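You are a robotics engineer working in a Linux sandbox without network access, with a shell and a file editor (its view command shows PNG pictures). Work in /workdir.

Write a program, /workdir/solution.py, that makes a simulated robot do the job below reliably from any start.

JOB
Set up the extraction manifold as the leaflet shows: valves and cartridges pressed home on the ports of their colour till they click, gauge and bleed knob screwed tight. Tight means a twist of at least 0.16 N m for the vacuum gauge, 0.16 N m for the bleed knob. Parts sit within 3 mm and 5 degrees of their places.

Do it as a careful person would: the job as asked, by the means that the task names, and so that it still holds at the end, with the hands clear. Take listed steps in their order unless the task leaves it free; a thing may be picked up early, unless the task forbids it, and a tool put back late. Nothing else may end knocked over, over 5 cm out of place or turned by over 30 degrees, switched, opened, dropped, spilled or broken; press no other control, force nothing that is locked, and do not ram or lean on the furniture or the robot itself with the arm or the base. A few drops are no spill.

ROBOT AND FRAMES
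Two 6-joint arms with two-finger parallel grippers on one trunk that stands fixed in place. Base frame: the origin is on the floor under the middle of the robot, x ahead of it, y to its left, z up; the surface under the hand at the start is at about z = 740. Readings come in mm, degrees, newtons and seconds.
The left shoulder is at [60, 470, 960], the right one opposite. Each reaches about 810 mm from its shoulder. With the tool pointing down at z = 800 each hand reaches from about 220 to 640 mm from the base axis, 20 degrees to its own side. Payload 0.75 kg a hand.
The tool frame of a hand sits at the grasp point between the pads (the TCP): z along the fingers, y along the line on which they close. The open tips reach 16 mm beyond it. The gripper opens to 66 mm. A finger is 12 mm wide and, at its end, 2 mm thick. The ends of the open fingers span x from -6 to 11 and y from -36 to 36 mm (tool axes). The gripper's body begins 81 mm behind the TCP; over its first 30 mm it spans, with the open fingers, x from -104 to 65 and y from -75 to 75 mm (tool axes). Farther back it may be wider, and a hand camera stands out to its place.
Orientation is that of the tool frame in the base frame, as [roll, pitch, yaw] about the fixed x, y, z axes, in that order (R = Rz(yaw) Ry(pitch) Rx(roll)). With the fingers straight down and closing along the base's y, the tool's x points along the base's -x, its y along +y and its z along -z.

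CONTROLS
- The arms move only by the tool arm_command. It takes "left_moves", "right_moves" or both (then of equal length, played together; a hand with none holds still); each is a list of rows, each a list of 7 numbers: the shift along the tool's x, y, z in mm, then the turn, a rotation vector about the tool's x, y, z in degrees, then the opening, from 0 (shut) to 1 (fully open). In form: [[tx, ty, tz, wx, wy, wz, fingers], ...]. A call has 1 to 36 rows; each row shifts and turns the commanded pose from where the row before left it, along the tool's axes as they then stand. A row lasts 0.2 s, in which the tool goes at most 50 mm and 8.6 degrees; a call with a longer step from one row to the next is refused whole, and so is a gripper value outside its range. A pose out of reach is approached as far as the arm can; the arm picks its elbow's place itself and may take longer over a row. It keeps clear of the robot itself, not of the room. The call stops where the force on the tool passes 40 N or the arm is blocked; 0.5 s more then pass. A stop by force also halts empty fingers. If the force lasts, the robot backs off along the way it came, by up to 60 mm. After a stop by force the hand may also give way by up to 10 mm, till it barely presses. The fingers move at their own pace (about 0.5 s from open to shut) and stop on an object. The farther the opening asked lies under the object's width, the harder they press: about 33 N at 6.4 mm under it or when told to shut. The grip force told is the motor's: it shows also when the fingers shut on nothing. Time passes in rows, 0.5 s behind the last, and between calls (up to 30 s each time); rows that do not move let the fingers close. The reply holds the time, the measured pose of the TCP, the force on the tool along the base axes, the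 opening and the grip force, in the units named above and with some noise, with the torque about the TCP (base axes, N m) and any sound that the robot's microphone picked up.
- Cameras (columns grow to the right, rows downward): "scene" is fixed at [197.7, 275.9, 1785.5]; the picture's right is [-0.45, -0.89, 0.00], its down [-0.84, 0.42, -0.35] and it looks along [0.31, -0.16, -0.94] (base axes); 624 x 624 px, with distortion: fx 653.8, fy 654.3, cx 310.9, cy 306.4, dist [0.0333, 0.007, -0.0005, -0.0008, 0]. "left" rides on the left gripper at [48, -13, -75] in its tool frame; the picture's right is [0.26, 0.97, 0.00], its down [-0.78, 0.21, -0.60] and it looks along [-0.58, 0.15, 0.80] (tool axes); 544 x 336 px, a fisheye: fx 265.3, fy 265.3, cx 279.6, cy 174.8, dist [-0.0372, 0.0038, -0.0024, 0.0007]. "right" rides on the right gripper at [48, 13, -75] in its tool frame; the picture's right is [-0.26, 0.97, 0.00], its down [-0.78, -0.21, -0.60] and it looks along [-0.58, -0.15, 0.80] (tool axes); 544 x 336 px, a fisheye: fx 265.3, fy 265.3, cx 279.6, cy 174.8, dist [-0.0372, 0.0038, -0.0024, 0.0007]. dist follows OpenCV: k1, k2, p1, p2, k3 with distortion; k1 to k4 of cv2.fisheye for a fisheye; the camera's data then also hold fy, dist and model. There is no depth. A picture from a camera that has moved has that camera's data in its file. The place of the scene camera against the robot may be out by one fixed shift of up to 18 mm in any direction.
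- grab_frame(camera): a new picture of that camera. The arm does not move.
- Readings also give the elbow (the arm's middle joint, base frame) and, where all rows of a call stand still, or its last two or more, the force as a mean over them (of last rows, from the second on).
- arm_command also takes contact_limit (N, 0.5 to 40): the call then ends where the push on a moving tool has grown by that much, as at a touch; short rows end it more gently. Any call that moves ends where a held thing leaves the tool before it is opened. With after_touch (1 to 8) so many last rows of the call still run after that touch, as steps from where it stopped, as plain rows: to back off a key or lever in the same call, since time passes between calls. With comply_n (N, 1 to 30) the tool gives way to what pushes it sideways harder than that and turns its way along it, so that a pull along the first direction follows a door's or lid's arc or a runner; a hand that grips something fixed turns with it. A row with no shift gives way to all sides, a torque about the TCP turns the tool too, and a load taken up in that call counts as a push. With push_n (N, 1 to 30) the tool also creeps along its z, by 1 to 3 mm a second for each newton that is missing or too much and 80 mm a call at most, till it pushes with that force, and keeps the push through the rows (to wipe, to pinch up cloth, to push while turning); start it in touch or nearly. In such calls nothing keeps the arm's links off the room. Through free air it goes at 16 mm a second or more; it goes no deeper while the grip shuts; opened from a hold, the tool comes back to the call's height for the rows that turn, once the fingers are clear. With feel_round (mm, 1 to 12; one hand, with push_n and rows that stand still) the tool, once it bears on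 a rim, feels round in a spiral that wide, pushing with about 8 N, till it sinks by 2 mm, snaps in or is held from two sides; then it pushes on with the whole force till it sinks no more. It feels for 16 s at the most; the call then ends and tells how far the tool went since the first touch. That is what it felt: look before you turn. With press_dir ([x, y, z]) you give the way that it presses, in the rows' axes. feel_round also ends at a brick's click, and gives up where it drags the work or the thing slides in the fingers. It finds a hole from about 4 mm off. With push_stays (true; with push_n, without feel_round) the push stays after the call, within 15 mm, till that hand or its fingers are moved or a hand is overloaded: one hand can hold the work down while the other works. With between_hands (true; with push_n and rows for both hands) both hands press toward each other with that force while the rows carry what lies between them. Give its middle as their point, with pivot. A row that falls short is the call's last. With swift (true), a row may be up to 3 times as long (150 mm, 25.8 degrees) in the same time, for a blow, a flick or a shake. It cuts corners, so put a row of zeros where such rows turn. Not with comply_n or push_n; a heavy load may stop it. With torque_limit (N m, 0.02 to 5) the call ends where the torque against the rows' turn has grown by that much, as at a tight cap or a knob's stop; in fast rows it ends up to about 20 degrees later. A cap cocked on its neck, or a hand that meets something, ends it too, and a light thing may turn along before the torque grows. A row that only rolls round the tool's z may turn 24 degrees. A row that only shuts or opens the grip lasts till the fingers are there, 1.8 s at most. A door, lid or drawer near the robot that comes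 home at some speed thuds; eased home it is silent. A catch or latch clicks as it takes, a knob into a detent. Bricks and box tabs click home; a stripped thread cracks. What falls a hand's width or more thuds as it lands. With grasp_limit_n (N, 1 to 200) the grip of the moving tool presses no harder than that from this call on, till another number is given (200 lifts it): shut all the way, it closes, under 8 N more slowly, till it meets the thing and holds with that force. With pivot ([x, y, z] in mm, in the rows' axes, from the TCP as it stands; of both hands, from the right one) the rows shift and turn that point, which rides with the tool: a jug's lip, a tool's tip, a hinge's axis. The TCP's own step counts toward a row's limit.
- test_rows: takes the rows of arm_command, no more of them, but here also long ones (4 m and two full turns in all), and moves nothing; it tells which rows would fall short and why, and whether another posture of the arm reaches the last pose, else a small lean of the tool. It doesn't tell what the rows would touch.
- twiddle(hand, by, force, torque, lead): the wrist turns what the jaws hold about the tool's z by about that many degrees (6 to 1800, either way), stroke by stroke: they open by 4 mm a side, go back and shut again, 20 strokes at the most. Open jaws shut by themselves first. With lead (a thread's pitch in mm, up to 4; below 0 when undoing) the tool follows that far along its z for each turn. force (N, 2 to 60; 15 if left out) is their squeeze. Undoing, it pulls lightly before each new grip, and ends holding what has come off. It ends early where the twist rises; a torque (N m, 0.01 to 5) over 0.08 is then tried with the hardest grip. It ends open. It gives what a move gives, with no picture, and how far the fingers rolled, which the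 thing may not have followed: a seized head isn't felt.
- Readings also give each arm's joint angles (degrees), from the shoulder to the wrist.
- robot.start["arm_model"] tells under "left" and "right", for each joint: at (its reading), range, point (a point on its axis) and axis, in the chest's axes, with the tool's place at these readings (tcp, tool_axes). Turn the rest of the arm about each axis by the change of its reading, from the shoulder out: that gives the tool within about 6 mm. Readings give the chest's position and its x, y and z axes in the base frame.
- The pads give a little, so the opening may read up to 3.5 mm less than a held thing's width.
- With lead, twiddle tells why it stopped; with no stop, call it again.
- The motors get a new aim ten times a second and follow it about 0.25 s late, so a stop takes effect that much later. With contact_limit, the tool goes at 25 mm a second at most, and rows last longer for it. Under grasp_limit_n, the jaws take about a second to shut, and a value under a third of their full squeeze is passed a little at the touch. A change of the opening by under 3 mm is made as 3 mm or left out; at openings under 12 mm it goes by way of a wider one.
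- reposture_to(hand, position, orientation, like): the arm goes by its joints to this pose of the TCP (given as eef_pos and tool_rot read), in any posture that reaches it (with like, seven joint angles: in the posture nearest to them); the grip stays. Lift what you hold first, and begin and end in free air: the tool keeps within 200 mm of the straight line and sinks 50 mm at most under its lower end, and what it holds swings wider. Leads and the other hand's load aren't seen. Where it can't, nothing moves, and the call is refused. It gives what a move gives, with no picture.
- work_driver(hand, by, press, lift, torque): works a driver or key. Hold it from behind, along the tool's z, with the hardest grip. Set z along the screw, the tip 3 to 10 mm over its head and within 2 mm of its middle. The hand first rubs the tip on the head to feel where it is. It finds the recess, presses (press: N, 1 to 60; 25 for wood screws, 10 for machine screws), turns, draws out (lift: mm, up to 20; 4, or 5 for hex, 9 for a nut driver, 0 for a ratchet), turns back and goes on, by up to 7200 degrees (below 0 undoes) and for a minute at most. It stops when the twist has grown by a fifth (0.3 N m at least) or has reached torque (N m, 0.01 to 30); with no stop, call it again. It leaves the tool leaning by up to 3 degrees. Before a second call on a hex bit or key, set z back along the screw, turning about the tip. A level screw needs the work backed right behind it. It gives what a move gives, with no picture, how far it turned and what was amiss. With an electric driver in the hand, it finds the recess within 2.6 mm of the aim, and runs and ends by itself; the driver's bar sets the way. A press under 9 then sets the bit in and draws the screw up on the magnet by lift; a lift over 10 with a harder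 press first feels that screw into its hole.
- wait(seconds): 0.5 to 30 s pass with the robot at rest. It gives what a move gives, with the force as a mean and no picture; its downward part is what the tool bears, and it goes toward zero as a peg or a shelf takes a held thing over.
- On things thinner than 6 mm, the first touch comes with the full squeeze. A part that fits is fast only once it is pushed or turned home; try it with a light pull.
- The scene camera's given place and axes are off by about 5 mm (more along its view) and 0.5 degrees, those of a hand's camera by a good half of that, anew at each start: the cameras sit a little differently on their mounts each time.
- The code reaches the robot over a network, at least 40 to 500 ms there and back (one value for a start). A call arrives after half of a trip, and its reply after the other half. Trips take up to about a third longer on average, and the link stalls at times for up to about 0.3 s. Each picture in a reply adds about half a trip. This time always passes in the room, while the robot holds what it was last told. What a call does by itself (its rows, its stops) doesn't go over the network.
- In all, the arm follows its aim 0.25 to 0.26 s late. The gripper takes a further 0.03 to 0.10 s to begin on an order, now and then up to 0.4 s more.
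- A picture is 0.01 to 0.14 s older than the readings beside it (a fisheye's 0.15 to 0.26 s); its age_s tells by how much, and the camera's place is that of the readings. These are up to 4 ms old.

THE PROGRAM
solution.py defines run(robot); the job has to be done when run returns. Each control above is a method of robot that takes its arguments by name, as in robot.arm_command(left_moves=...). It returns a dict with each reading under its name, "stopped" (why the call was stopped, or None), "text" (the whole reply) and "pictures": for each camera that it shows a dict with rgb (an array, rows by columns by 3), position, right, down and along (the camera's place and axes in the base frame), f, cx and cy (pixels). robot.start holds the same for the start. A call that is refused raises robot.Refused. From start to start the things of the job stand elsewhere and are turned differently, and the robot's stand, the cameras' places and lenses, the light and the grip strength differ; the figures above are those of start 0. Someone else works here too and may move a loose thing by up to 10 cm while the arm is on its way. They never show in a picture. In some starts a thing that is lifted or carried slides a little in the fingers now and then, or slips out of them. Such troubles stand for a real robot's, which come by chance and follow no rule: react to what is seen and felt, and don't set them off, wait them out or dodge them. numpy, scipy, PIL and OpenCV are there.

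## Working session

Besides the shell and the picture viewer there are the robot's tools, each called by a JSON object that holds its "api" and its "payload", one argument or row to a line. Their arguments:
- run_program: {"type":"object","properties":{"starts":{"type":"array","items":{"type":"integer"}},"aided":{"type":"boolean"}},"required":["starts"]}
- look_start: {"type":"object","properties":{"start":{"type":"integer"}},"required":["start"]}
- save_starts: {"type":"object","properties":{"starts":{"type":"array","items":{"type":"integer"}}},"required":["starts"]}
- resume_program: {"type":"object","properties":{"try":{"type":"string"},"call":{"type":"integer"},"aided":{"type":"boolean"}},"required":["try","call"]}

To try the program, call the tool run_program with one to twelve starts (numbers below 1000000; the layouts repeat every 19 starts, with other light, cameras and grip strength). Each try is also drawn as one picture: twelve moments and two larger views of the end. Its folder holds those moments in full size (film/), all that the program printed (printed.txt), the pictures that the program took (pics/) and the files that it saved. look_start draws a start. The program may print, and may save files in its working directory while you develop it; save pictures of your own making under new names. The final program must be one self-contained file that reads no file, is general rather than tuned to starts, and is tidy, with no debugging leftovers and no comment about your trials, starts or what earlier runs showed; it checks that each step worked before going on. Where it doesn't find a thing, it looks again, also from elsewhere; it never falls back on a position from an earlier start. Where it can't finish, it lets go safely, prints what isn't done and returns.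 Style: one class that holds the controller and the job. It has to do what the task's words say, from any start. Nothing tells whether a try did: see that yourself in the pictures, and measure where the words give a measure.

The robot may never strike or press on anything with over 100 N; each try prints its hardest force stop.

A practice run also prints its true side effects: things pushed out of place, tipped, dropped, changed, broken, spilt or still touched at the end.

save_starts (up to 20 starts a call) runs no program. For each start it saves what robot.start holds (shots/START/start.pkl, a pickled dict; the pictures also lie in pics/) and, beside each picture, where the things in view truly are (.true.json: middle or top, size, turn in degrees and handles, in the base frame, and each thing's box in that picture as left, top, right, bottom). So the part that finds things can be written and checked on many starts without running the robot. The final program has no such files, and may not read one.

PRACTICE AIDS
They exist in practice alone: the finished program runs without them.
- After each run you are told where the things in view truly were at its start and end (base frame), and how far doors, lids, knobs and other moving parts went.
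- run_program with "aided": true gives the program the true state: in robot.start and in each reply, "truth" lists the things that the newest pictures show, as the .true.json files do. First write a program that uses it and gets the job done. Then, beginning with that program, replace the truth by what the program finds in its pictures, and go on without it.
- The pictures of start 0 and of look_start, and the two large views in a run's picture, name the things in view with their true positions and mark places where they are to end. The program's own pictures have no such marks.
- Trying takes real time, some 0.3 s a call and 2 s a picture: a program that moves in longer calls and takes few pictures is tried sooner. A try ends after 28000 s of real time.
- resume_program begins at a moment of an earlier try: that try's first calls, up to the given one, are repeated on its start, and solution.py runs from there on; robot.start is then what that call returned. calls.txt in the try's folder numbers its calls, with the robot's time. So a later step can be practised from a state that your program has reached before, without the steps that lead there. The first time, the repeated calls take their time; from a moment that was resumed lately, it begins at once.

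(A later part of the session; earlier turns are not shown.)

```bash
cd /workdir && cat p_core.py p_move.py
```

```text
# ---------------------------------------------------------------- the controller and the job

HANDS = ("left", "right")
SIDE = {"left": 1, "right": -1}
OTHER = {"left": "right", "right": "left"}
REACH, EASY_REACH = 586.0, 552.0  # from shoulder to wrist
GIVE = np.array([0, 0.23, 0.15, 0.4, 0.4, 0])  # degrees that a joint yields to 1 N m
TIGHT = 0.16  # N m
SQUEEZE = {"knob": 200, "gauge": 25}  # grips at which the pads slip at about twice that twist
TRIES = 5
WRING = 25  # degrees to each side by which a part is turned out of a port
PLAY = doubt([1.0, 1.0, 0.05], [0.03, 0.03, 0.4])  # how far a touch may jog a thing that stands


def work_area(hand):
    """The middles of the patches of table that a hand can reach."""
    return [np.array([x, SIDE[hand] * y, TABLE]) for y in (165, 495, -165) for x in (370, 700) if x + y > 100 and x - y < 800]


class Trouble(Exception):
    """A step did not go as planned."""


class ManifoldJob:
    """Keeps one estimate of arms, cameras and things, moves the arms by it and does the leaflet's steps."""

    def __init__(self, robot):
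        self.robot, self.now = robot, robot.start
        self.shapes, self.packed = kit()
        self.nodes, self.spread, self.arms = {}, np.zeros((0, 0)), {}
        self.holds, self.barred, self.lost, self.unsure, self.clicks = {}, {}, set(), [], 0
        chest = frame(self.now["chest position"], square_up(np.transpose(self.now["chest axes"])))
        for hand in HANDS:
            chain = make_chain(self.now["arm_model"][hand], chest)
            read = self.read_pose(hand)
            given = inverse(read) @ make_view(self.now["pictures"][hand])["pose"]
            self.arms[hand] = {"chain": chain, "joints": chain["at"], "seen at": chain["at"], "given": given,
                               "command": shifted(read, 5 * UP), "bias": np.zeros(6), "opening": 1.0, "offsets": np.zeros(6),
                               "slot": self.new_slot(np.diag(np.radians([0.9, 0.7, 0.9, 2.3, 2, 2.3]) ** 2))}
            about = lever(frame(chain["shoulder"]), np.eye(4))
            self.add(hand + " base", None, np.eye(4), about @ doubt(2.5, 0.3) @ about.T)
            self.add(hand, hand + " base", np.eye(4), doubt(0.8, 0.25))
            self.add(hand + " camera", hand, given, doubt(3.2, 0.3))
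        self.add("scene camera", None, make_view(self.now["pictures"]["scene"])["pose"], doubt(10, 0.5))
        self.take_in(self.now)

    # ------------------------------------------------------------ the estimate: a tree of poses with one covariance

    def new_slot(self, spread):
        size = len(self.spread)
        self.spread = np.pad(self.spread, (0, 6))
        self.spread[size:, size:] = spread
        return slice(size, size + 6)

    def add(self, name, parent, local, spread):
        """Puts a thing at a pose on its parent, forgetting what was known about it."""
        slot = self.nodes[name]["slot"] if name in self.nodes else self.new_slot(spread)
        self.spread[slot], self.spread[:, slot] = 0, 0
        self.spread[slot, slot] = spread
        self.nodes[name] = {"parent": parent, "local": local, "slot": slot}

    def loosen(self, name, spread):
        slot = self.nodes[name]["slot"]
        self.spread[slot, slot] += spread

    def trace(self, name):
        """A node's pose, and its twist for each error in the estimate."""
        if name is None:
            return np.eye(4), np.zeros((6, len(self.spread)))
        node = self.nodes[name]
        pose, rates = self.trace(node["parent"])
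        if name in self.arms:
            arm = self.arms[name]
            link, joint_rates = forward(arm["chain"], arm["joints"] + arm["offsets"])
            rates = lever(pose, pose @ link) @ rates
            rates[:, arm["slot"]] += spin(pose) @ joint_rates
            pose = pose @ link
        rates = lever(pose, pose @ node["local"]) @ rates
        pose = pose @ node["local"]
        rates[:, node["slot"]] += spin(pose)
        return pose, rates

    def pose(self, name):
        return self.trace(name)[0]

    def relation(self, name, other):
        """Both poses, and the twist of the first against the other for each error in the estimate."""
        (pose, rates), (base, base_rates) = self.trace(name), self.trace(other)
        return pose, base, rates - lever(base, pose) @ base_rates

    def hand_to(self, name, parent, spread):
        """From now on the thing rides with another parent."""
        pose, base, link = self.relation(name, parent)
        node, change = self.nodes[name], np.eye(len(self.spread))
        change[node["slot"]] = spin(pose).T @ link
        self.spread = change @ self.spread @ change.T
        node["parent"], node["local"] = parent, inverse(base) @ pose
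        self.loosen(name, spread)

    def correct(self, change):
        for node in self.nodes.values():
            node["local"] = nudged(node["local"], change[node["slot"]])
        for arm in self.arms.values():
            arm["offsets"] = arm["offsets"] + change[arm["slot"]]

    def children(self, parent):
        return [name for name, node in self.nodes.items() if node["parent"] == parent and name in self.shapes]

    def things(self):
        return [name for name in self.nodes if name in self.shapes]

    def held(self, hand):
        return next(iter(self.children(hand)), None)

    # ------------------------------------------------------------ looking

    def snap(self, camera):
        """A new picture, with the fingers masked and the arm's joints brought up to its moment."""
        view = make_view(self.robot.grab_frame(camera=camera)["pictures"][camera])
        view["camera"] = camera + " camera"
        if camera in self.arms:
            arm, slot = self.arms[camera], self.nodes[camera]["slot"]
            arm["joints"] = backward(arm["chain"], view["pose"] @ inverse(arm["given"]), arm["joints"])
            keep = 0.97 * np.exp(-np.linalg.norm(arm["joints"] - arm["seen at"]) / np.radians(60))
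            arm["seen at"] = arm["joints"]
            self.nodes[camera]["local"] = blend(np.eye(4), self.nodes[camera]["local"], keep)
            self.spread[slot] *= keep
            self.spread[:, slot] *= keep
            self.loosen(camera, (1 - keep ** 2) * doubt(0.8, 0.25))
            view["free"] = view["lens"] = lit_area(view["rgb"])
            to_camera = inverse(self.nodes[view["camera"]]["local"])
            for side, piece in itertools.product((1, -1), FINGER):
                blank_out(view, carry(to_camera, finger_points(hull_points(piece, 20), side, self.gap(camera))))
                blank_out(view, carry(to_camera, finger_points(piece, side, self.gap(camera))))
        return view

    def outline(self, view, name):
        """The edges of a thing, and of what is packed in it, that nothing hides from the view's camera."""
        inside = [child for child in self.children(name) if name in ("stand", "tray")]
        model = joined(self.shapes[name], [(self.shapes[child], self.nodes[child]["local"][:3, 3]) for child in inside])
        pose, eye = self.pose(name), self.pose(view["camera"])[:3, 3]
        table = visible_edges(model, carry(inverse(pose), eye))
        for other in self.things():
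            if other != name and other not in inside:
                back = inverse(self.pose(other))
                table = table[~hidden(self.shapes[other], carry(back, eye), carry(back @ pose, table[:, :3]))]
        return shape([table])

    def measure(self, view, name, least=0.6, model=None, leeway=None):
        """Fits a thing's outline in a view and, if enough of it is found, corrects the estimate.

        The leeway is how far it may have moved unnoticed; it is granted if that fits clearly better."""
        model = model or self.outline(view, name)
        pose, view["pose"], link = self.relation(name, view["camera"])
        prior = link @ self.spread @ link.T + (doubt(0.08, 0.04) if view["fisheye"] else doubt(1.0, 0.2))
        found = locate(view, model, pose, prior)
        if leeway is not None and (found is None or found["share"] < 0.97 or found["surprise"] > 15):
            wide = prior + spin(pose) @ leeway @ spin(pose).T
            moved = locate(view, model, pose, wide)
            if moved and moved["share"] >= least and (found is None or merit(moved, 1.0) > 1.1 * merit(found, 1.0) + 3):
                self.loosen(name, leeway)
                found, prior = moved, wide
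        if found is None or found["share"] < least or found["count"] < 14 or found["surprise"] > 45:
            return False
        gain = self.spread @ link.T @ np.linalg.inv(prior)
        seen = inverse(view["pose"]) @ found["pose"]
        for _ in range(3 if view["fisheye"] else 1):
            self.correct(gain @ gap_between(self.pose(name), self.pose(view["camera"]) @ seen))
        self.spread -= gain @ (prior - found["doubt"]) @ gain.T
        self.spread = (self.spread + self.spread.T) / 2
        return True

    def slip(self, name, shift, turn_degrees):
        """The doubt of a held thing that may have slid and pivoted between the pads."""
        local = self.nodes[name]["local"]
        closing = np.array([0.0, 1.0, 0.0])
        pads = frame(PINCH, square_up(np.stack([np.cross(closing, local[:3, 2]), closing, local[:3, 2]], 1)))
        rates = spin(local).T @ lever(pads, local) @ spin(pads)
        return rates @ doubt(shift * np.array([0.4, 0.1, 1]), turn_degrees * np.array([0.5, 1, 0.5])) @ rates.T

    def sight_fingers(self, hand):
        """Finds where the hand's camera truly sits, from the fingers in its picture."""
        view = self.snap(hand)
        view["free"] = view["lens"]
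        return self.measure(view, hand, 0.8, finger_outline(self.gap(hand)))

    def find(self, view, name, spots):
        """Searches a picture for a thing, within 165 mm of each of the spots."""
        view["pose"] = self.pose(view["camera"])
        root = "tank" if self.nodes.get(name, {}).get("parent") else name
        level = TABLE if root == name else self.pose(name)[2, 3]
        flat, pitch = (plumb_view(view, (*spots[0][:2], level)), 55) if view["fisheye"] else (view, 110)
        model = joined(self.shapes[name], [(self.shapes[part], at) for part, (holder, at) in self.packed.items()
                                           if holder == name and self.nodes.get(part, {"parent": name})["parent"] == name])
        steps = np.arange(-110, 111, pitch)
        places = [(spot[0] + x, spot[1] + y, level) for spot in spots for x in steps for y in steps]
        yaws = {"knob": [0], "gauge": [0], "rack": range(-180, 0, 5), "stand": range(-180, 0, 5)}.get(name, range(-180, 180, 5))
        eye = view["pose"][:3, 3]
        ranked = search(flat, model, [upright(place, yaw) for place in places for yaw in yaws],
                        0.8 * pitch * flat["f"][0] / (eye[2] - level))
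        found = best_fit(fit(flat, model, guess, doubt([60, 60, 8], [0.5, 0.5, 6]), guess, shift) for _, guess, shift in ranked[:12])
        if found is None or found["share"] < 0.55:
            return False
        at = found["pose"][:3, 3]
        pose = upright(eye + (at - eye) * (level - eye[2]) / (at[2] - eye[2]), yaw_of(found["pose"]))
        if root != name:
            pose = pose @ inverse(self.pose(name)) @ self.pose(root)
        self.add(root, None, pose, doubt([20, 20, 0.3], [0.1, 0.1, 4]))
        for part, (holder, at) in self.packed.items():
            if holder == name and part not in self.nodes:
                self.add(part, name, frame(at), doubt([0.3, 0.3, 0.1], 0.4))
        return self.measure(view, name, 0.5)

    # ------------------------------------------------------------ readings

    def read_pose(self, hand):
        return frame(self.now[hand + "_eef_pos"], Rotation.from_euler("xyz", self.now[hand + "_tool_rot"], degrees=True).as_matrix())

    def gap(self, hand):
        return self.now[hand + "_finger_gap"]

    def take_in(self, reply):
        self.now = reply
        self.clicks += "heard: snap" in reply.get("text", "")
        for hand, arm in self.arms.items():
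            arm["joints"] = backward(arm["chain"], self.read_pose(hand), np.radians(reply[hand + "_joint angles"])[arm["chain"]["real"]])

    # ------------------------------------------------------------ moving (poses are true ones, as far as they are known)

    def joints_for(self, hand, goal, near=None):
        """The joint readings at which the tool is at the goal."""
        arm = self.arms[hand]
        local = inverse(self.pose(hand + " base")) @ goal @ inverse(self.nodes[hand]["local"])
        return backward(arm["chain"], local, (arm["joints"] if near is None else near) + arm["offsets"]) - arm["offsets"]

    def outreach(self, hand, goal):
        """The way from the shoulder to where the wrist would be."""
        chain = self.arms[hand]["chain"]
        return carry(goal, chain["wrist"]) - carry(self.nodes[hand + " base"]["local"], chain["shoulder"])

    def stretch(self, hand, goal):
        return np.linalg.norm(self.outreach(hand, goal))

    def bend(self, hand, goal):
        """How many degrees the tool would be off the forearm's line, or off the side where the wrist flips."""
        out, (upper, fore) = self.outreach(hand, goal), self.arms[hand]["chain"]["links"]
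        far, ahead = np.linalg.norm(out), unit(out * [1, 1, 0])
        slope = np.arcsin(out[2] / far) - np.arccos(min((far ** 2 + fore ** 2 - upper ** 2) / (2 * far * fore), 1))
        under = goal[:3, 2] @ (np.sin(slope) * ahead - np.cos(slope) * UP)
        aside = abs(goal[:3, 2] @ np.cross(UP, ahead))
        return np.degrees(np.arcsin(min(np.hypot(under, aside) if under > 0 else max(aside + 0.3 * under, 0), 1)))

    def drawn_in(self, hand, goal, reach=REACH):
        """The goal, moved level toward the shoulder as far as needed to reach it."""
        out = self.outreach(hand, goal)
        spare = np.sqrt(max(reach ** 2 - out[2] ** 2, 0)) - np.linalg.norm(out[:2])
        return shifted(goal, min(spare, 0) * np.append(unit(out[:2]), 0))

    def slack(self, hand, joints, push=0.0):
        """How far each joint sags from its aim while the tool pushes down so hard, and how far friction makes it trail."""
        chain = self.arms[hand]["chain"]
        pose, rates = forward(chain, joints)
        wrist, body, tip = (-(lever(pose, pose @ frame(point)) @ rates)[2] for point in (chain["wrist"], (0, 0, -100), PINCH))
        load = 0.00981 * (0.7 * wrist + 0.9 * body)
        load[1] += 0.00981 * (wrist[1] - wrist[2])
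        weight = kind_of(self.held(hand))["weight"] if self.held(hand) else 0.0
        return (np.radians(load * [0, 0.12, 0.05, 0, 0, 0] + 0.001 * GIVE * (weight - push) * tip),
                np.radians([0.17, 0.57 + 0.05 * abs(load[1]), 0.9 - 0.11 * abs(load[2]), 0.1, 0.2, 0.2]))

    def aim(self, hand):
        """Where the motors are told to be; a stop leaves them an offset that bears the arm's weight."""
        arm = self.arms[hand]
        return backward(arm["chain"], arm["command"], arm["joints"]) + arm["bias"]

    def send(self, hand, steps, **options):
        """Plays a row for each step: an aim for the joints, a new opening in mm, or None to hold still."""
        arm, rows = self.arms[hand], []
        for step in steps:
            if np.isscalar(step):
                arm["opening"] = float(np.clip(step / FULL_GAP, 0, 1))
            start = arm["command"]
            goal = forward(arm["chain"], step - arm["bias"])[0] if np.ndim(step) else start
            twist = gap_between(start, goal)
            count = int(max(np.linalg.norm(twist[:3]) / 48, np.linalg.norm(twist[3:]) / np.radians(8.5))) + 1
            for share in np.arange(1, count + 1) / count:
                part = inverse(arm["command"]) @ blend(start, goal, share)
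                row = np.round(np.r_[part[:3, 3], np.degrees(turn_of(part))], 4)
                rows.append([*row.tolist(), arm["opening"]])
                arm["command"] = nudged(arm["command"], np.r_[row[:3], np.radians(row[3:])])
        for first in range(0, len(rows), 36):
            self.take_in(self.robot.arm_command(**{hand + "_moves": rows[first:first + 36]}, **options))
            stopped = self.now["stopped"] or ("out of reach" if "out of reach" in self.now["text"] else None)
            if stopped:
                arm["command"], arm["bias"] = self.read_pose(hand), -self.slack(hand, arm["joints"])[0]
            name = self.held(hand)
            if name and self.gap(hand) < kind_of(name)["width"] - 7:
                self.hand_to(name, None, doubt(30, 10))
                self.lost.add(name)
                raise Trouble(f"the {name} slipped out of the fingers")
            if stopped:
                return stopped
        return None

    def follow(self, hand, steps, relax=True, **options):
        """Like send, but through poses, with sag and friction made up for. Learns from what the end misses by."""
        arm = self.arms[hand]
        joints, aims, resting = arm["joints"], [], True
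        for step in steps:
            if not np.ndim(step):
                aims.append(step)
                resting = True
                continue
            before, joints = joints, self.joints_for(hand, step, joints)
            sag, drag = self.slack(hand, joints)
            push = drag * np.clip((joints - before) / np.radians(0.04), -1, 1)
            if resting and len(steps) > 1:
                aims.append(before - sag + push)
            aims.append(joints - sag + push)
            resting = False
        stopped = self.send(hand, aims + [None, None, joints - sag][:3 if relax else 1], **options)
        if not stopped:
            believed = backward(arm["chain"], arm["command"], arm["joints"])
            arm["command"] = forward(arm["chain"], believed + 0.4 * np.clip(arm["joints"] - joints, -0.02, 0.02))[0]
        return stopped

    def glide(self, hand, *goals, pace=30.0, opening=None, **options):
        """Takes the wrist along straight lines to the goals, easing in and out."""
        wrist, poses = frame(self.arms[hand]["chain"]["wrist"]), []
        for start, goal in zip([self.pose(hand), *goals], goals):
            twist = gap_between(start, goal)
            count = int(1.4 * max(np.linalg.norm(twist[:3]), 280 * np.linalg.norm(twist[3:])) / pace) + 1
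            shares = (1 - np.cos(np.pi * np.arange(1, count + 1) / count)) / 2
            shares = 0.75 * shares + 0.25 * np.arange(1, count + 1) / count
            poses += [blend(start @ wrist, goal @ wrist, share) @ inverse(wrist) for share in shares]
        return self.follow(hand, poses if opening is None else [opening, *poses], **options)

    def settle(self, hand, goal, point=PINCH, within=0.5, tries=6):
        """Corrects the tool until a point on it is where the goal has it. Gives what it still misses by."""
        for attempt in range(tries + 1):
            miss = carry(goal, point) - carry(self.pose(hand), point)
            if attempt == tries or np.linalg.norm(miss * [1, 1, 0.4]) < within or self.glide(hand, goal, pace=8):
                break
        return miss

    def swung(self, hand, aim, point, by):
        """The aim with a point on the tool swung sideways round the wrist, whose joints have little friction."""
        chain = self.arms[hand]["chain"]
        pose = forward(chain, aim)[0]
        wrist = carry(pose, chain["wrist"])
        out = carry(pose, point) - wrist
        swing = np.cross(out, by - UP * (by @ out) / out[2]) / (out @ out)
        return backward(chain, twisted(pose, np.r_[0, 0, 0, swing], wrist), aim)

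    def creep(self, hand, point, by):
        """Moves a point on the tool a few mm by shoulder and wrist alone; the elbow's friction would spoil it."""
        arm, aim = self.arms[hand], self.aim(hand)
        if by[2]:
            pose, rates = forward(arm["chain"], arm["joints"])
            way = (lever(pose, pose @ frame(point)) @ rates)[:3, 1]
            sag, drag = self.slack(hand, arm["joints"])
            aim[1] = arm["joints"][1] + by[2] / way[2] - sag[1] + drag[1] * np.sign(by[2] / way[2])
            by = by - way * by[2] / way[2]
        aim = self.swung(hand, aim, point, by)
        roll = np.radians([0, 0, 0, 0, 0, 2])  # small steps are only followed while some joint is on the move
        return self.send(hand, [aim + roll, aim - roll, aim])

    def trim(self, hand, goal, point=PINCH, within=0.5, tries=6):
        """Nudges the tool sideways until a point on it is over where the goal has it."""
        for attempt in range(tries + 1):
            miss = (carry(goal, point) - carry(self.pose(hand), point)) * [1, 1, 0]
            if attempt == tries or np.linalg.norm(miss) < within:
                return np.linalg.norm(miss)
            self.creep(hand, point, 0.8 * miss)

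    def press(self, hand, goal, push, aside=np.zeros(3)):
        """Leans down on what keeps the tool from the goal, with all joints loaded so that the push is straight."""
        joints = self.joints_for(hand, goal)
        sag, drag = self.slack(hand, joints, push)
        aim = joints - sag + drag * np.clip((self.slack(hand, joints)[0] - sag) / np.radians(0.1), -1, 1)
        return self.send(hand, [*np.linspace(self.aim(hand), self.swung(hand, aim, PINCH, aside), 5)[1:], None])

    def rise(self, hand, height):
        """Lifts the tool. A stretched arm moves its shoulder and then its elbow: together, their friction reads as a blow."""
        start, arm = self.pose(hand), self.arms[hand]
        if self.stretch(hand, start) < EASY_REACH + 12:
            return self.glide(hand, shifted(start, UP * height), pace=8)
        joints, aims = arm["joints"], []
        for shoulder, elbow in ((-6.0 - height / 11, -0.2), (0.2, 11.0)):
            change = np.radians([0, shoulder, elbow, 0, -shoulder - elbow, 0])
            for share in np.linspace(0, 1, 10):
                sag, drag = self.slack(hand, joints + share * change)
                aims.append(joints + share * change - sag + 0.7 * drag * np.sign(change))
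            joints = joints + change
        return self.send(hand, aims + [None, joints - sag])

    def set_fingers(self, hand, opening, **options):
        self.send(hand, [opening], **options)

    def route(self, hand, goal):
        """The poses through which the hand, and what it holds, goes over everything on the table."""
        start, held = self.pose(hand), self.held(hand)
        top = max([TABLE + RIM] + [self.pose(name)[2, 3] + height_of(self.shapes[name]) for name in self.things() if name != held])
        level = top + 30 + (start[2, 3] - self.pose(held)[2, 3] if held else 20)
        ends = [shifted(pose, UP * max(level - pose[2, 3], 0)) for pose in (start, goal)]
        ways = [self.drawn_in(hand, end, EASY_REACH) for end, pose in zip(ends, (start, goal)) if pose[2, 3] < level - 5]
        if np.linalg.norm((goal - start)[:2, 3]) < 50:
            ways = []
        if min(self.bend(hand, blend(*ends, share)) for share in np.linspace(0.1, 0.9, 9)) < 10:
            middle = blend(*ends, 0.5)
            ways = [self.drawn_in(hand, pose) for pose in (ends[0], tool_pose(middle[:3, 3], heading_of(middle), 0), ends[1])]
        return [*ways, self.drawn_in(hand, goal)]

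    def travel(self, hand, goal, **options):
        """Goes to a pose in free air; more slowly with a heavy load, or after a stop."""
        heavy = self.held(hand) and kind_of(self.held(hand))["weight"] > 3
        for pace in (12, 8, 6) if heavy else (30, 12, 6):
            if not self.glide(hand, *self.route(hand, goal), pace=pace, **options):
                return
        raise Trouble(f"the {hand} arm was stopped on its way")

    def park(self, hand):
        shoulder = self.arms[hand]["chain"]["shoulder"]
        heading = SIDE[hand] * 70
        goal = upright(shoulder, heading) @ tool_pose((200, 0, 70), 0, 0)
        if np.linalg.norm((goal - self.pose(hand))[:3, 3]) > 40:
            self.travel(hand, tool_pose(shoulder + [230, 0, 70], 0, 0))
            self.glide(hand, goal, pace=45)
```

```bash
cd /workdir && cat p_fit.py; cat d_dev.py xall.py x19.py build.py
```

```text
# ---------------------------------------------------------------- outlines and their fit to a picture
# An outline is a table of edge points. Columns: place, tangent, outward direction, the normals of two
# faces that must both look at the camera, and the colour step from outside to inside ("tone").

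LIGHT, DARK, EITHER = (1, 1, 1), (-1, -1, -1), (0, 0, 0)
WIDEST = 110  # the farthest that an outline is slid, in pixels
SWELL = np.array([0.3, 0.75])  # by how many pixels blur may make a grey or a coloured thing look larger or smaller


def edge_table(place, tangent, outward, first, second, tone):
    return np.hstack(np.broadcast_arrays(place, unit(tangent), unit(outward), first, second, unit(tone)))


def stroke(a, b, outward, first, second, tone, step=5.0):
    a, b = np.array(a, float), np.array(b, float)
    count = max(2, int(np.linalg.norm(b - a) / step + 0.37))
    return edge_table(a + np.outer((np.arange(count) + 0.5) / count, b - a), b - a, outward, first, second, tone)


def level_edge(out, side):
    """Outward direction and facing normals of a level edge: any (0), near the camera (1) or far from it (-1)."""
    return (out - 3 * UP, out, out) if side > 0 else (out - side * UP, UP, -out if side else UP)


def circle(x, y, z, radius, tone, side=0, count=24):
    a = (np.arange(count) + 0.5) * 2 * np.pi / count
    out = np.stack([np.cos(a), np.sin(a), 0 * a], 1)
    return edge_table(out * radius + [x, y, z], np.cross(UP, out), *level_edge(out, side), tone)


def oblong(x0, x1, y0, y1, z, tone, side=0, step=5.0):
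    corners = np.array([[x0, y0, z], [x1, y0, z], [x1, y1, z], [x0, y1, z]], float)
    return np.vstack([stroke(a, b, *level_edge(unit(np.cross(b - a, UP)), side), tone, step)
                      for a, b in zip(corners, np.roll(corners, -1, 0))])


def posts(x0, x1, y0, y1, z0, z1, tone, step=5.0):
    """The upright edges of a box, where they are part of its silhouette."""
    parts = []
    for x, nx in ((x0, np.array([-1.0, 0, 0])), (x1, np.array([1.0, 0, 0]))):
        for y, ny in ((y0, np.array([0, -1.0, 0])), (y1, np.array([0, 1.0, 0]))):
            parts += [stroke([x, y, z0], [x, y, z1], nx + ny, s * nx, -s * ny, tone, step) for s in (1, -1)]
    return np.vstack(parts)


def shape(edges, walls=(), boxes=(), drums=(), glass=()):
    """Fixed edges, round walls (x, y, radius, z0, z1, tone) and solids; all but glass ones hide edges."""
    return {"edges": np.vstack(edges), "walls": list(walls), "boxes": list(boxes), "drums": list(drums),
            "glass": list(glass)}


def joined(model, parts):
    """A model with upright parts (model, place) standing in it."""
    whole = {key: list(value) for key, value in model.items()}
    whole["edges"] = np.vstack([model["edges"]] + [part["edges"] + np.r_[at, np.zeros(15)] for part, at in parts])
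    for part, (x, y, z) in parts:
        for key in ("walls", "drums"):
            whole[key] += [(a + x, b + y, r, z0 + z, z1 + z, *rest) for a, b, r, z0, z1, *rest in part[key]]
        whole["boxes"] += [tuple(np.array(box) + np.repeat([x, y, z], 2)) for box in part["boxes"]]
    return whole


def hidden(model, eye, points):
    """Which points lie behind one of the model's solids."""
    way = points - eye
    way = np.where(np.abs(way) < 1e-6, 1e-6, way)
    end = 1 - 1.0 / np.linalg.norm(way, axis=1)
    behind = np.zeros(len(points), bool)
    for box in model["boxes"]:
        low, high = (np.array(box[0::2]) + 0.2 - eye) / way, (np.array(box[1::2]) - 0.2 - eye) / way
        behind |= np.minimum(low, high).max(1).clip(0) < np.minimum(np.maximum(low, high).min(1), end)
    for x, y, radius, z0, z1 in model["drums"]:
        off = eye[:2] - [x, y]
        a, b = (way[:, :2] ** 2).sum(1), way[:, :2] @ off
        root = np.sqrt(np.maximum(b * b - a * (off @ off - (radius - 0.3) ** 2), 0))
        low, high = (z0 + 0.2 - eye[2]) / way[:, 2], (z1 - 0.2 - eye[2]) / way[:, 2]
        enter = np.maximum((-b - root) / a, np.minimum(low, high)).clip(0)
        behind |= enter < np.minimum(np.minimum((-b + root) / a, np.maximum(low, high)), end)
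    return behind


def visible_edges(model, eye):
    parts = [model["edges"]]
    for x, y, radius, z0, z1, tone in model["walls"]:
        off = eye[:2] - [x, y]
        distance = np.linalg.norm(off)
        if distance > 1.3 * radius:
            for sign in (1, -1):
                a = np.arctan2(off[1], off[0]) + sign * np.arccos(radius / distance)
                out = np.array([np.cos(a), np.sin(a), 0])
                foot, face = out * radius + [x, y, 0], np.append(unit(off), 0)
                parts.append(stroke(foot + UP * z0, foot + UP * z1, out, face, face, tone, 2.0))
    table = np.vstack(parts)
    to_eye = unit(eye - table[:, :3])
    table = table[((to_eye * table[:, 9:12]).sum(1) > 0.02) & ((to_eye * table[:, 12:15]).sum(1) > 0.02)]
    return table[~hidden(model, eye, table[:, :3])]


def draw_outline(view, model, pose):
    """The edges that the view should show: their table, pixels and outward directions in the picture."""
    to_camera = inverse(view["pose"]) @ pose
    table = visible_edges(model, inverse(to_camera)[:3, 3])
    pixels, along, out = (project(view, carry(to_camera, table[:, :3] + 0.2 * way))
                          for way in (0, table[:, 3:6], table[:, 6:9]))
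    normal = unit((along - pixels)[:, ::-1] * [1, -1])
    normal *= np.sign((normal * (out - pixels)).sum(1))[:, None]
    keep = is_free(view, pixels)
    return table[keep], pixels[keep], normal[keep]


def find_edges(view, pixels, normal, tone, window):
    """How far along each normal the nearest strong step of the wanted tone lies, and if there is one."""
    steps = np.arange(-window - 1.5, window + 1.6, 0.5)
    line = pixels[:, None] + steps[:, None] * normal[:, None]
    across = normal[:, None, ::-1] * [1, -1]
    either = ~tone.any(1, keepdims=True)
    level = np.einsum("nkc,nc->nk", sum(sample(view["image"], line + s * across) for s in (-1, 0, 1)) / 3, tone + either * unit(LIGHT))
    drop = level[:, :-4] - level[:, 4:]
    drop = np.where(either, np.abs(drop), drop)
    mid, at = drop[:, 1:-1], steps[3:-3]
    peak = (mid >= drop[:, :-2]) & (mid >= drop[:, 2:]) & (mid > 0.035) & is_free(view, line[:, 3:-3])
    merit = np.where(peak, np.sqrt(np.abs(mid)) * np.exp(-(at / (window + 0.5)) ** 2), 0)
    best, rows = merit.argmax(1), np.arange(len(pixels))
    before, top, after = drop[rows, best], drop[rows, best + 1], drop[rows, best + 2]
    return at[best] + 0.25 * (after - before) / np.maximum(2 * top - before - after, 1e-6), merit.max(1) > 0


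def pixel_rates(view, pose, points):
    """Change of each point's pixel for a twist of the pose round its origin (n x 2 x 6)."""
    to_camera, world = inverse(view["pose"]), carry(pose, points)
    pixels = project(view, carry(to_camera, world))
    slide = np.stack([project(view, carry(to_camera, world + 0.05 * way)) - pixels for way in np.eye(3)], 2) / 0.05
    return np.concatenate([slide, np.cross((world - pose[:3, 3])[:, None], slide)], 2)


def agreement(view, tone, way):
    """A padded map of how well each pixel's surroundings show a step of this tone in one of 16 directions."""
    maps = view.setdefault("maps", {})
    if tone not in maps:
        dy, dx = np.gradient(cv2.GaussianBlur(view["image"] @ np.float32(tone if any(tone) else unit(LIGHT)), (0, 0), 1.0))
        weight = view["free"] / (np.hypot(dx, dy) + 0.012)
        maps[tone] = dx * weight, dy * weight
    if (tone, way) not in maps:
        angle = way * np.pi / 8
        agree = (-maps[tone][0] * np.cos(angle) - maps[tone][1] * np.sin(angle)).clip(0 if any(tone) else -1)
        maps[tone, way] = np.pad((255 * agree ** 4).astype(np.uint16), WIDEST)
    return maps[tone, way]


def search(view, model, guesses, radius):
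    """Slides each guess's outline over the picture; gives (score, guess, pixel shift), best first."""
    results, radius = [], int(min(radius, WIDEST))
    for guess in guesses:
        table, pixels, normal = draw_outline(view, model, guess)
        if len(table) < 8:
            continue
        total = np.zeros((2 * radius + 1, 2 * radius + 1), np.uint16)
        chosen = np.unique(np.linspace(0, len(table) - 1, 150).astype(int))
        ways = np.rint(np.arctan2(normal[chosen, 1], normal[chosen, 0]) * 8 / np.pi).astype(int) % 16
        corners = np.rint(pixels[chosen]).astype(int) + WIDEST - radius
        for tone, way, (u, v) in zip(table[chosen, 15:].tolist(), ways.tolist(), corners.tolist()):
            total += agreement(view, tuple(tone), way)[v:v + 2 * radius + 1, u:u + 2 * radius + 1]
        v, u = np.unravel_index(total.argmax(), total.shape)
        results.append((total[v, u] / 255 / (len(chosen) + 12), guess, np.array([u, v], float) - radius))
    return sorted(results, key=lambda result: -result[0])


def fit(view, model, centre, prior, guess, shift):
    """Fits a pose to the picture's edges, from a shifted guess. Gives it with its covariance and its support."""
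    pose, hold = guess, np.linalg.inv(prior)
    table, pixels, _ = draw_outline(view, model, guess)
    for _ in range(3):
        rates = pixel_rates(view, pose, table[:, :3]).reshape(-1, 6)
        miss = (pixels + shift - project(view, carry(inverse(view["pose"]) @ pose, table[:, :3]))).ravel()
        trust = 3.0 / (len(table) + 1)
        step = np.linalg.solve(trust * rates.T @ rates + hold, trust * rates.T @ miss + hold @ gap_between(pose, centre))
        pose = twisted(pose, step, pose[:3, 3])
    firm = np.pad(hold, (0, 2)) + np.diag(np.r_[np.zeros(6), SWELL ** -2])
    for window in (6, 5, 4, 3, 2, 1.5, 1.5):
        table, pixels, normal = draw_outline(view, model, pose)
        if len(table) < 8:
            return None
        miss, found = find_edges(view, pixels, normal, table[:, 15:], window)
        grey = np.ptp(table[:, 15:], axis=1) == 0
        rates = np.c_[np.einsum("nk,nkj->nj", normal, pixel_rates(view, pose, table[:, :3])), grey, ~grey]
        back, step = np.pad(gap_between(pose, centre), (0, 2)), np.zeros(8)
        for scale in (window / 2, window / 3, window / 4):
            weight = found / (1 + ((miss - rates @ step) / max(scale, 0.6)) ** 2) ** 2 / max(scale, 1.2) ** 2
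            evidence = rates.T @ (rates * weight[:, None])
            step = np.linalg.solve(evidence + firm, rates.T @ (weight * miss) + firm @ back)
        pose = twisted(pose, step[:6], pose[:3, 3])
    good, away = found & (np.abs(miss - rates @ step) < 1.0), gap_between(pose, centre)
    return {"pose": pose, "doubt": np.linalg.inv(evidence + firm)[:6, :6], "share": good.mean(), "count": int(good.sum()),
            "surprise": away @ hold @ away}


def merit(one, strictness=0.5):
    return one["count"] * one["share"] - strictness * one["surprise"]


def best_fit(fits):
    return max(filter(None, fits), key=merit, default=None)


def locate(view, model, centre, prior):
    """Tries the shapes that the outline may have under the prior, and fits the most promising ones."""
    points = draw_outline(view, model, centre)[0][:, :3]
    if len(points) < 8:
        return None
    root = np.linalg.cholesky(prior)
    moves = pixel_rates(view, centre, points) @ root
    _, sizes, ways = np.linalg.svd((moves - moves.mean(0)).reshape(-1, 6) / np.sqrt(len(points)), full_matrices=False)
    pitch = 2.5
    while np.prod(2 * np.rint(2.5 * sizes / pitch) + 1) > 300:
        pitch *= 1.15
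    grids = [np.arange(-n, n + 1) * pitch / max(size, 1e-6) for size, n in zip(sizes, np.rint(2.5 * sizes / pitch))]
    guesses = [twisted(centre, root @ ways.T @ sigmas, centre[:3, 3])
               for sigmas in itertools.product(*grids) if np.linalg.norm(sigmas) < 3.6]
    ranked = search(view, model, guesses, 3.2 * np.linalg.norm(moves.mean(0), 2) + 2)
    return best_fit(fit(view, model, centre, prior, guess, shift)
                    for _, guess, shift in ranked[:4] + [(0, centre, np.zeros(2))])

import pickle, base64, time, zlib
np.set_printoptions(precision=1,suppress=True,linewidth=200)
def overlay(view,items,scale=2):
    im=cv2.resize((255*(view['rgb']/255.)**.8).astype(np.uint8),None,fx=scale,fy=scale,interpolation=cv2.INTER_CUBIC)
    for model,pose in items:
        t,px,n=draw_outline(view,model,pose)
        if not len(t): continue
        miss,found=find_edges(view,px,n,t[:,15:],1.5)
        for p,m,f in zip(px,miss,found):
            cv2.circle(im,tuple(np.rint(((p+.5)*scale-.5)*16).astype(int)),16,(0,255,0) if f and abs(m)<1 else (255,0,255),-1,cv2.LINE_AA,4)
    return im
class Spy:
    def __init__(s,robot): s.r=robot; s.n=0; s.start=robot.start; s.Refused=robot.Refused; s.truth=robot.start.get('truth'); s.calls=[]
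    def __getattr__(s,k):
        def f(**kw):
            r=getattr(s.r,k)(**kw); s.n+=1
            if r.get('truth'): s.truth=r['truth']
            s.calls.append((s.n,k,kw,{a:b for a,b in r.items() if a!='pictures'}))
            if k!='grab_frame':
                ex=[l for l in r['text'].split('\n') if l and not l.startswith(('left_','right_','time','chest','left joints','right joints','stops so far','stopped in'))]
                if ex or r['stopped']: print(f'   [{s.n}] t={r["time"]} stopped={r["stopped"]}',ex)
            return r
        return f
TN={'vial':'amber vial','rack':'vial rack','lid':'manifold lid','valve':'flow valve','cartridge':'extraction cartridge','gauge':'vacuum gauge','knob':'bleed knob','tank':'glass vacuum tank'}
class Dev(ManifoldJob):
    def __init__(s,robot,state=None):
        robot=Spy(robot); s.shots=[]
        if state:
            s.__dict__.update(pickle.loads(zlib.decompress(base64.b64decode(state)))); s.robot=robot; robot.n=s.n0; [s.__dict__.setdefault(k,v) for k,v in dict(holds={},lost=set(),unsure=[],barred={},clicks=0).items()]; s.shapes,s.packed=kit()
            for a in s.arms.values(): a.setdefault('bias',np.zeros(6)); p=a['chain']['points']; a['chain']['links']=(np.linalg.norm(p[2]-p[1]),np.linalg.norm(p[4]-p[2]))
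            if 'left_eef_pos' in robot.start: s.take_in(robot.start)
        else: ManifoldJob.__init__(s,robot)
    def state(s):
        d={k:v for k,v in s.__dict__.items() if k not in('robot','shots','shapes','packed','view')}; d['now']={k:v for k,v in s.now.items() if k!='pictures'}; d['n0']=s.robot.n; return d
    def mark(s,tag):
        open(f'state_{s.robot.n}.txt','w').write(base64.b64encode(zlib.compress(pickle.dumps(s.state()))).decode()); print(f'== MARK {tag} call {s.robot.n} t={s.now["time"]}')
    def snap(s,camera):
        v=ManifoldJob.snap(s,camera); s.shots.append(dict(n=s.robot.n,view={k:(cv2.imencode('.png',x)[1] if k=='rgb' else np.packbits(x) if k in('free','lens') else x) for k,x in v.items() if k!='image'},state=zlib.compress(pickle.dumps(s.state())),truth=s.robot.truth,items=[])); return v
    def true(s,name):
        k=[v for a,v in TN.items() if a in name]; T=[t for t in s.robot.truth or [] if k and t['name']==k[0]]
        if not T: return ''
        c=carry(s.pose(name),UP*height_of(s.shapes[name])/2); t=min(T,key=lambda t:np.linalg.norm(c-t['centre']))
        return f"true {t['centre']} yaw {t['yaw']} tilt {t['tilt']} z {t['foot_top_z']} est-true {c-t['centre']}"
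    def measure(s,view,name,least=0.6,model=None,leeway=None):
        global locate
        got=[]; keep=locate
        def spy(*a):
            got.append(keep(*a)); return got[-1]
        model=model or s.outline(view,name); locate=spy; cam=view['camera']; a=inverse(s.pose(cam))@s.pose(name); c0=s.pose(cam)
        ok=ManifoldJob.measure(s,view,name,least,model,leeway); locate=keep; f=got[-1]
        b=inverse(s.pose(cam))@s.pose(name); d=gap_between(c0@a,c0@b)
        print(f"  [{s.robot.n}] {cam[:5]} {name}: {'ok' if ok else 'FAIL'}",*[f and f"{f['share']:.2f}/{f['count']}/s{f['surprise']:.0f}" for f in got],d[:3],np.degrees(d[3:]), s.true(name) if name in s.shapes and (s.nodes[name]['parent'] in HANDS or not ok) else '')
        s.shots[-1]['items'].append((name,model,b if ok or not f else inverse(c0)@f['pose'],ok,view['free']))
        return ok
    def plan(s,*a):
        h=ManifoldJob.plan(s,*a); print('plan',a[1],{k:round(float(v),1) for k,v in h.items()}); return h
    def tell(s,tag,hand,goal=None):
        p=s.pose(hand); n=s.held(hand)
        print(f"[{s.robot.n}] {tag}: t={s.now['time']} pinch",carry(p,PINCH),'miss',None if goal is None else carry(goal,PINCH)-carry(p,PINCH),'F',s.now.get(hand+'_mean force',s.now[hand+'_contact_force']),'T',s.now[hand+'_wrist_torque'],'gap',s.gap(hand),s.now[hand+'_grasp_force'])
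    def done(s):
        for x in s.shots: x['items']=[(a,b,c,d,np.packbits(e)) for a,b,c,d,e in x['items']]
        pickle.dump(dict(shots=s.shots,calls=s.robot.calls),open('log.pkl','wb'))
def guarded(robot,f,state=None):
    j=Dev(robot,state)
    try: f(j)
    except Exception:
        import traceback; print(traceback.format_exc()[-900:])
    j.mark('end'); j.done(); print('\n'*3000)
def job(j):
    if not STATE: j.survey(); j.k=0; j.mark('surveyed')
    for text,*action in j.steps()[j.k:globals().get('LAST',99)]:
        if not j.attempt(*action): print('Trouble: GAVE UP'); break
        j.k+=1; j.mark(text)
    j.leave(); print('UNSURE',j.unsure)
    j.snap('scene')
def run(robot): guarded(robot,job,STATE)
def job(j):
    j.survey()
    S=j.steps()
    for text,*action in S[5:8]+S[8:10]:
        if not j.attempt(*action): print('Trouble: GAVE UP'); break
        j.mark(text)
    j.leave(); print('UNSURE',j.unsure)
def run(robot): guarded(robot,job,STATE)
import sys,re
parts=['p_geom','p_cam','p_fit','p_hand','p_things','p_core','p_move','p_job']
src=''.join(open(p+'.py').read() for p in parts)
open('lib.py','w').write(src)
def piece(p):
    if p=='final': return open('p_run.py').read()
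    if p.endswith('.txt'): return f'\nSTATE="{open(p).read()}"\n'
    return open(p).read()
if len(sys.argv)>1: open('solution.py','w').write(src+('' if 'final' in sys.argv else '\nSTATE=None\n'+open('d_dev.py').read())+''.join(piece(p) for p in sys.argv[1:]))
```

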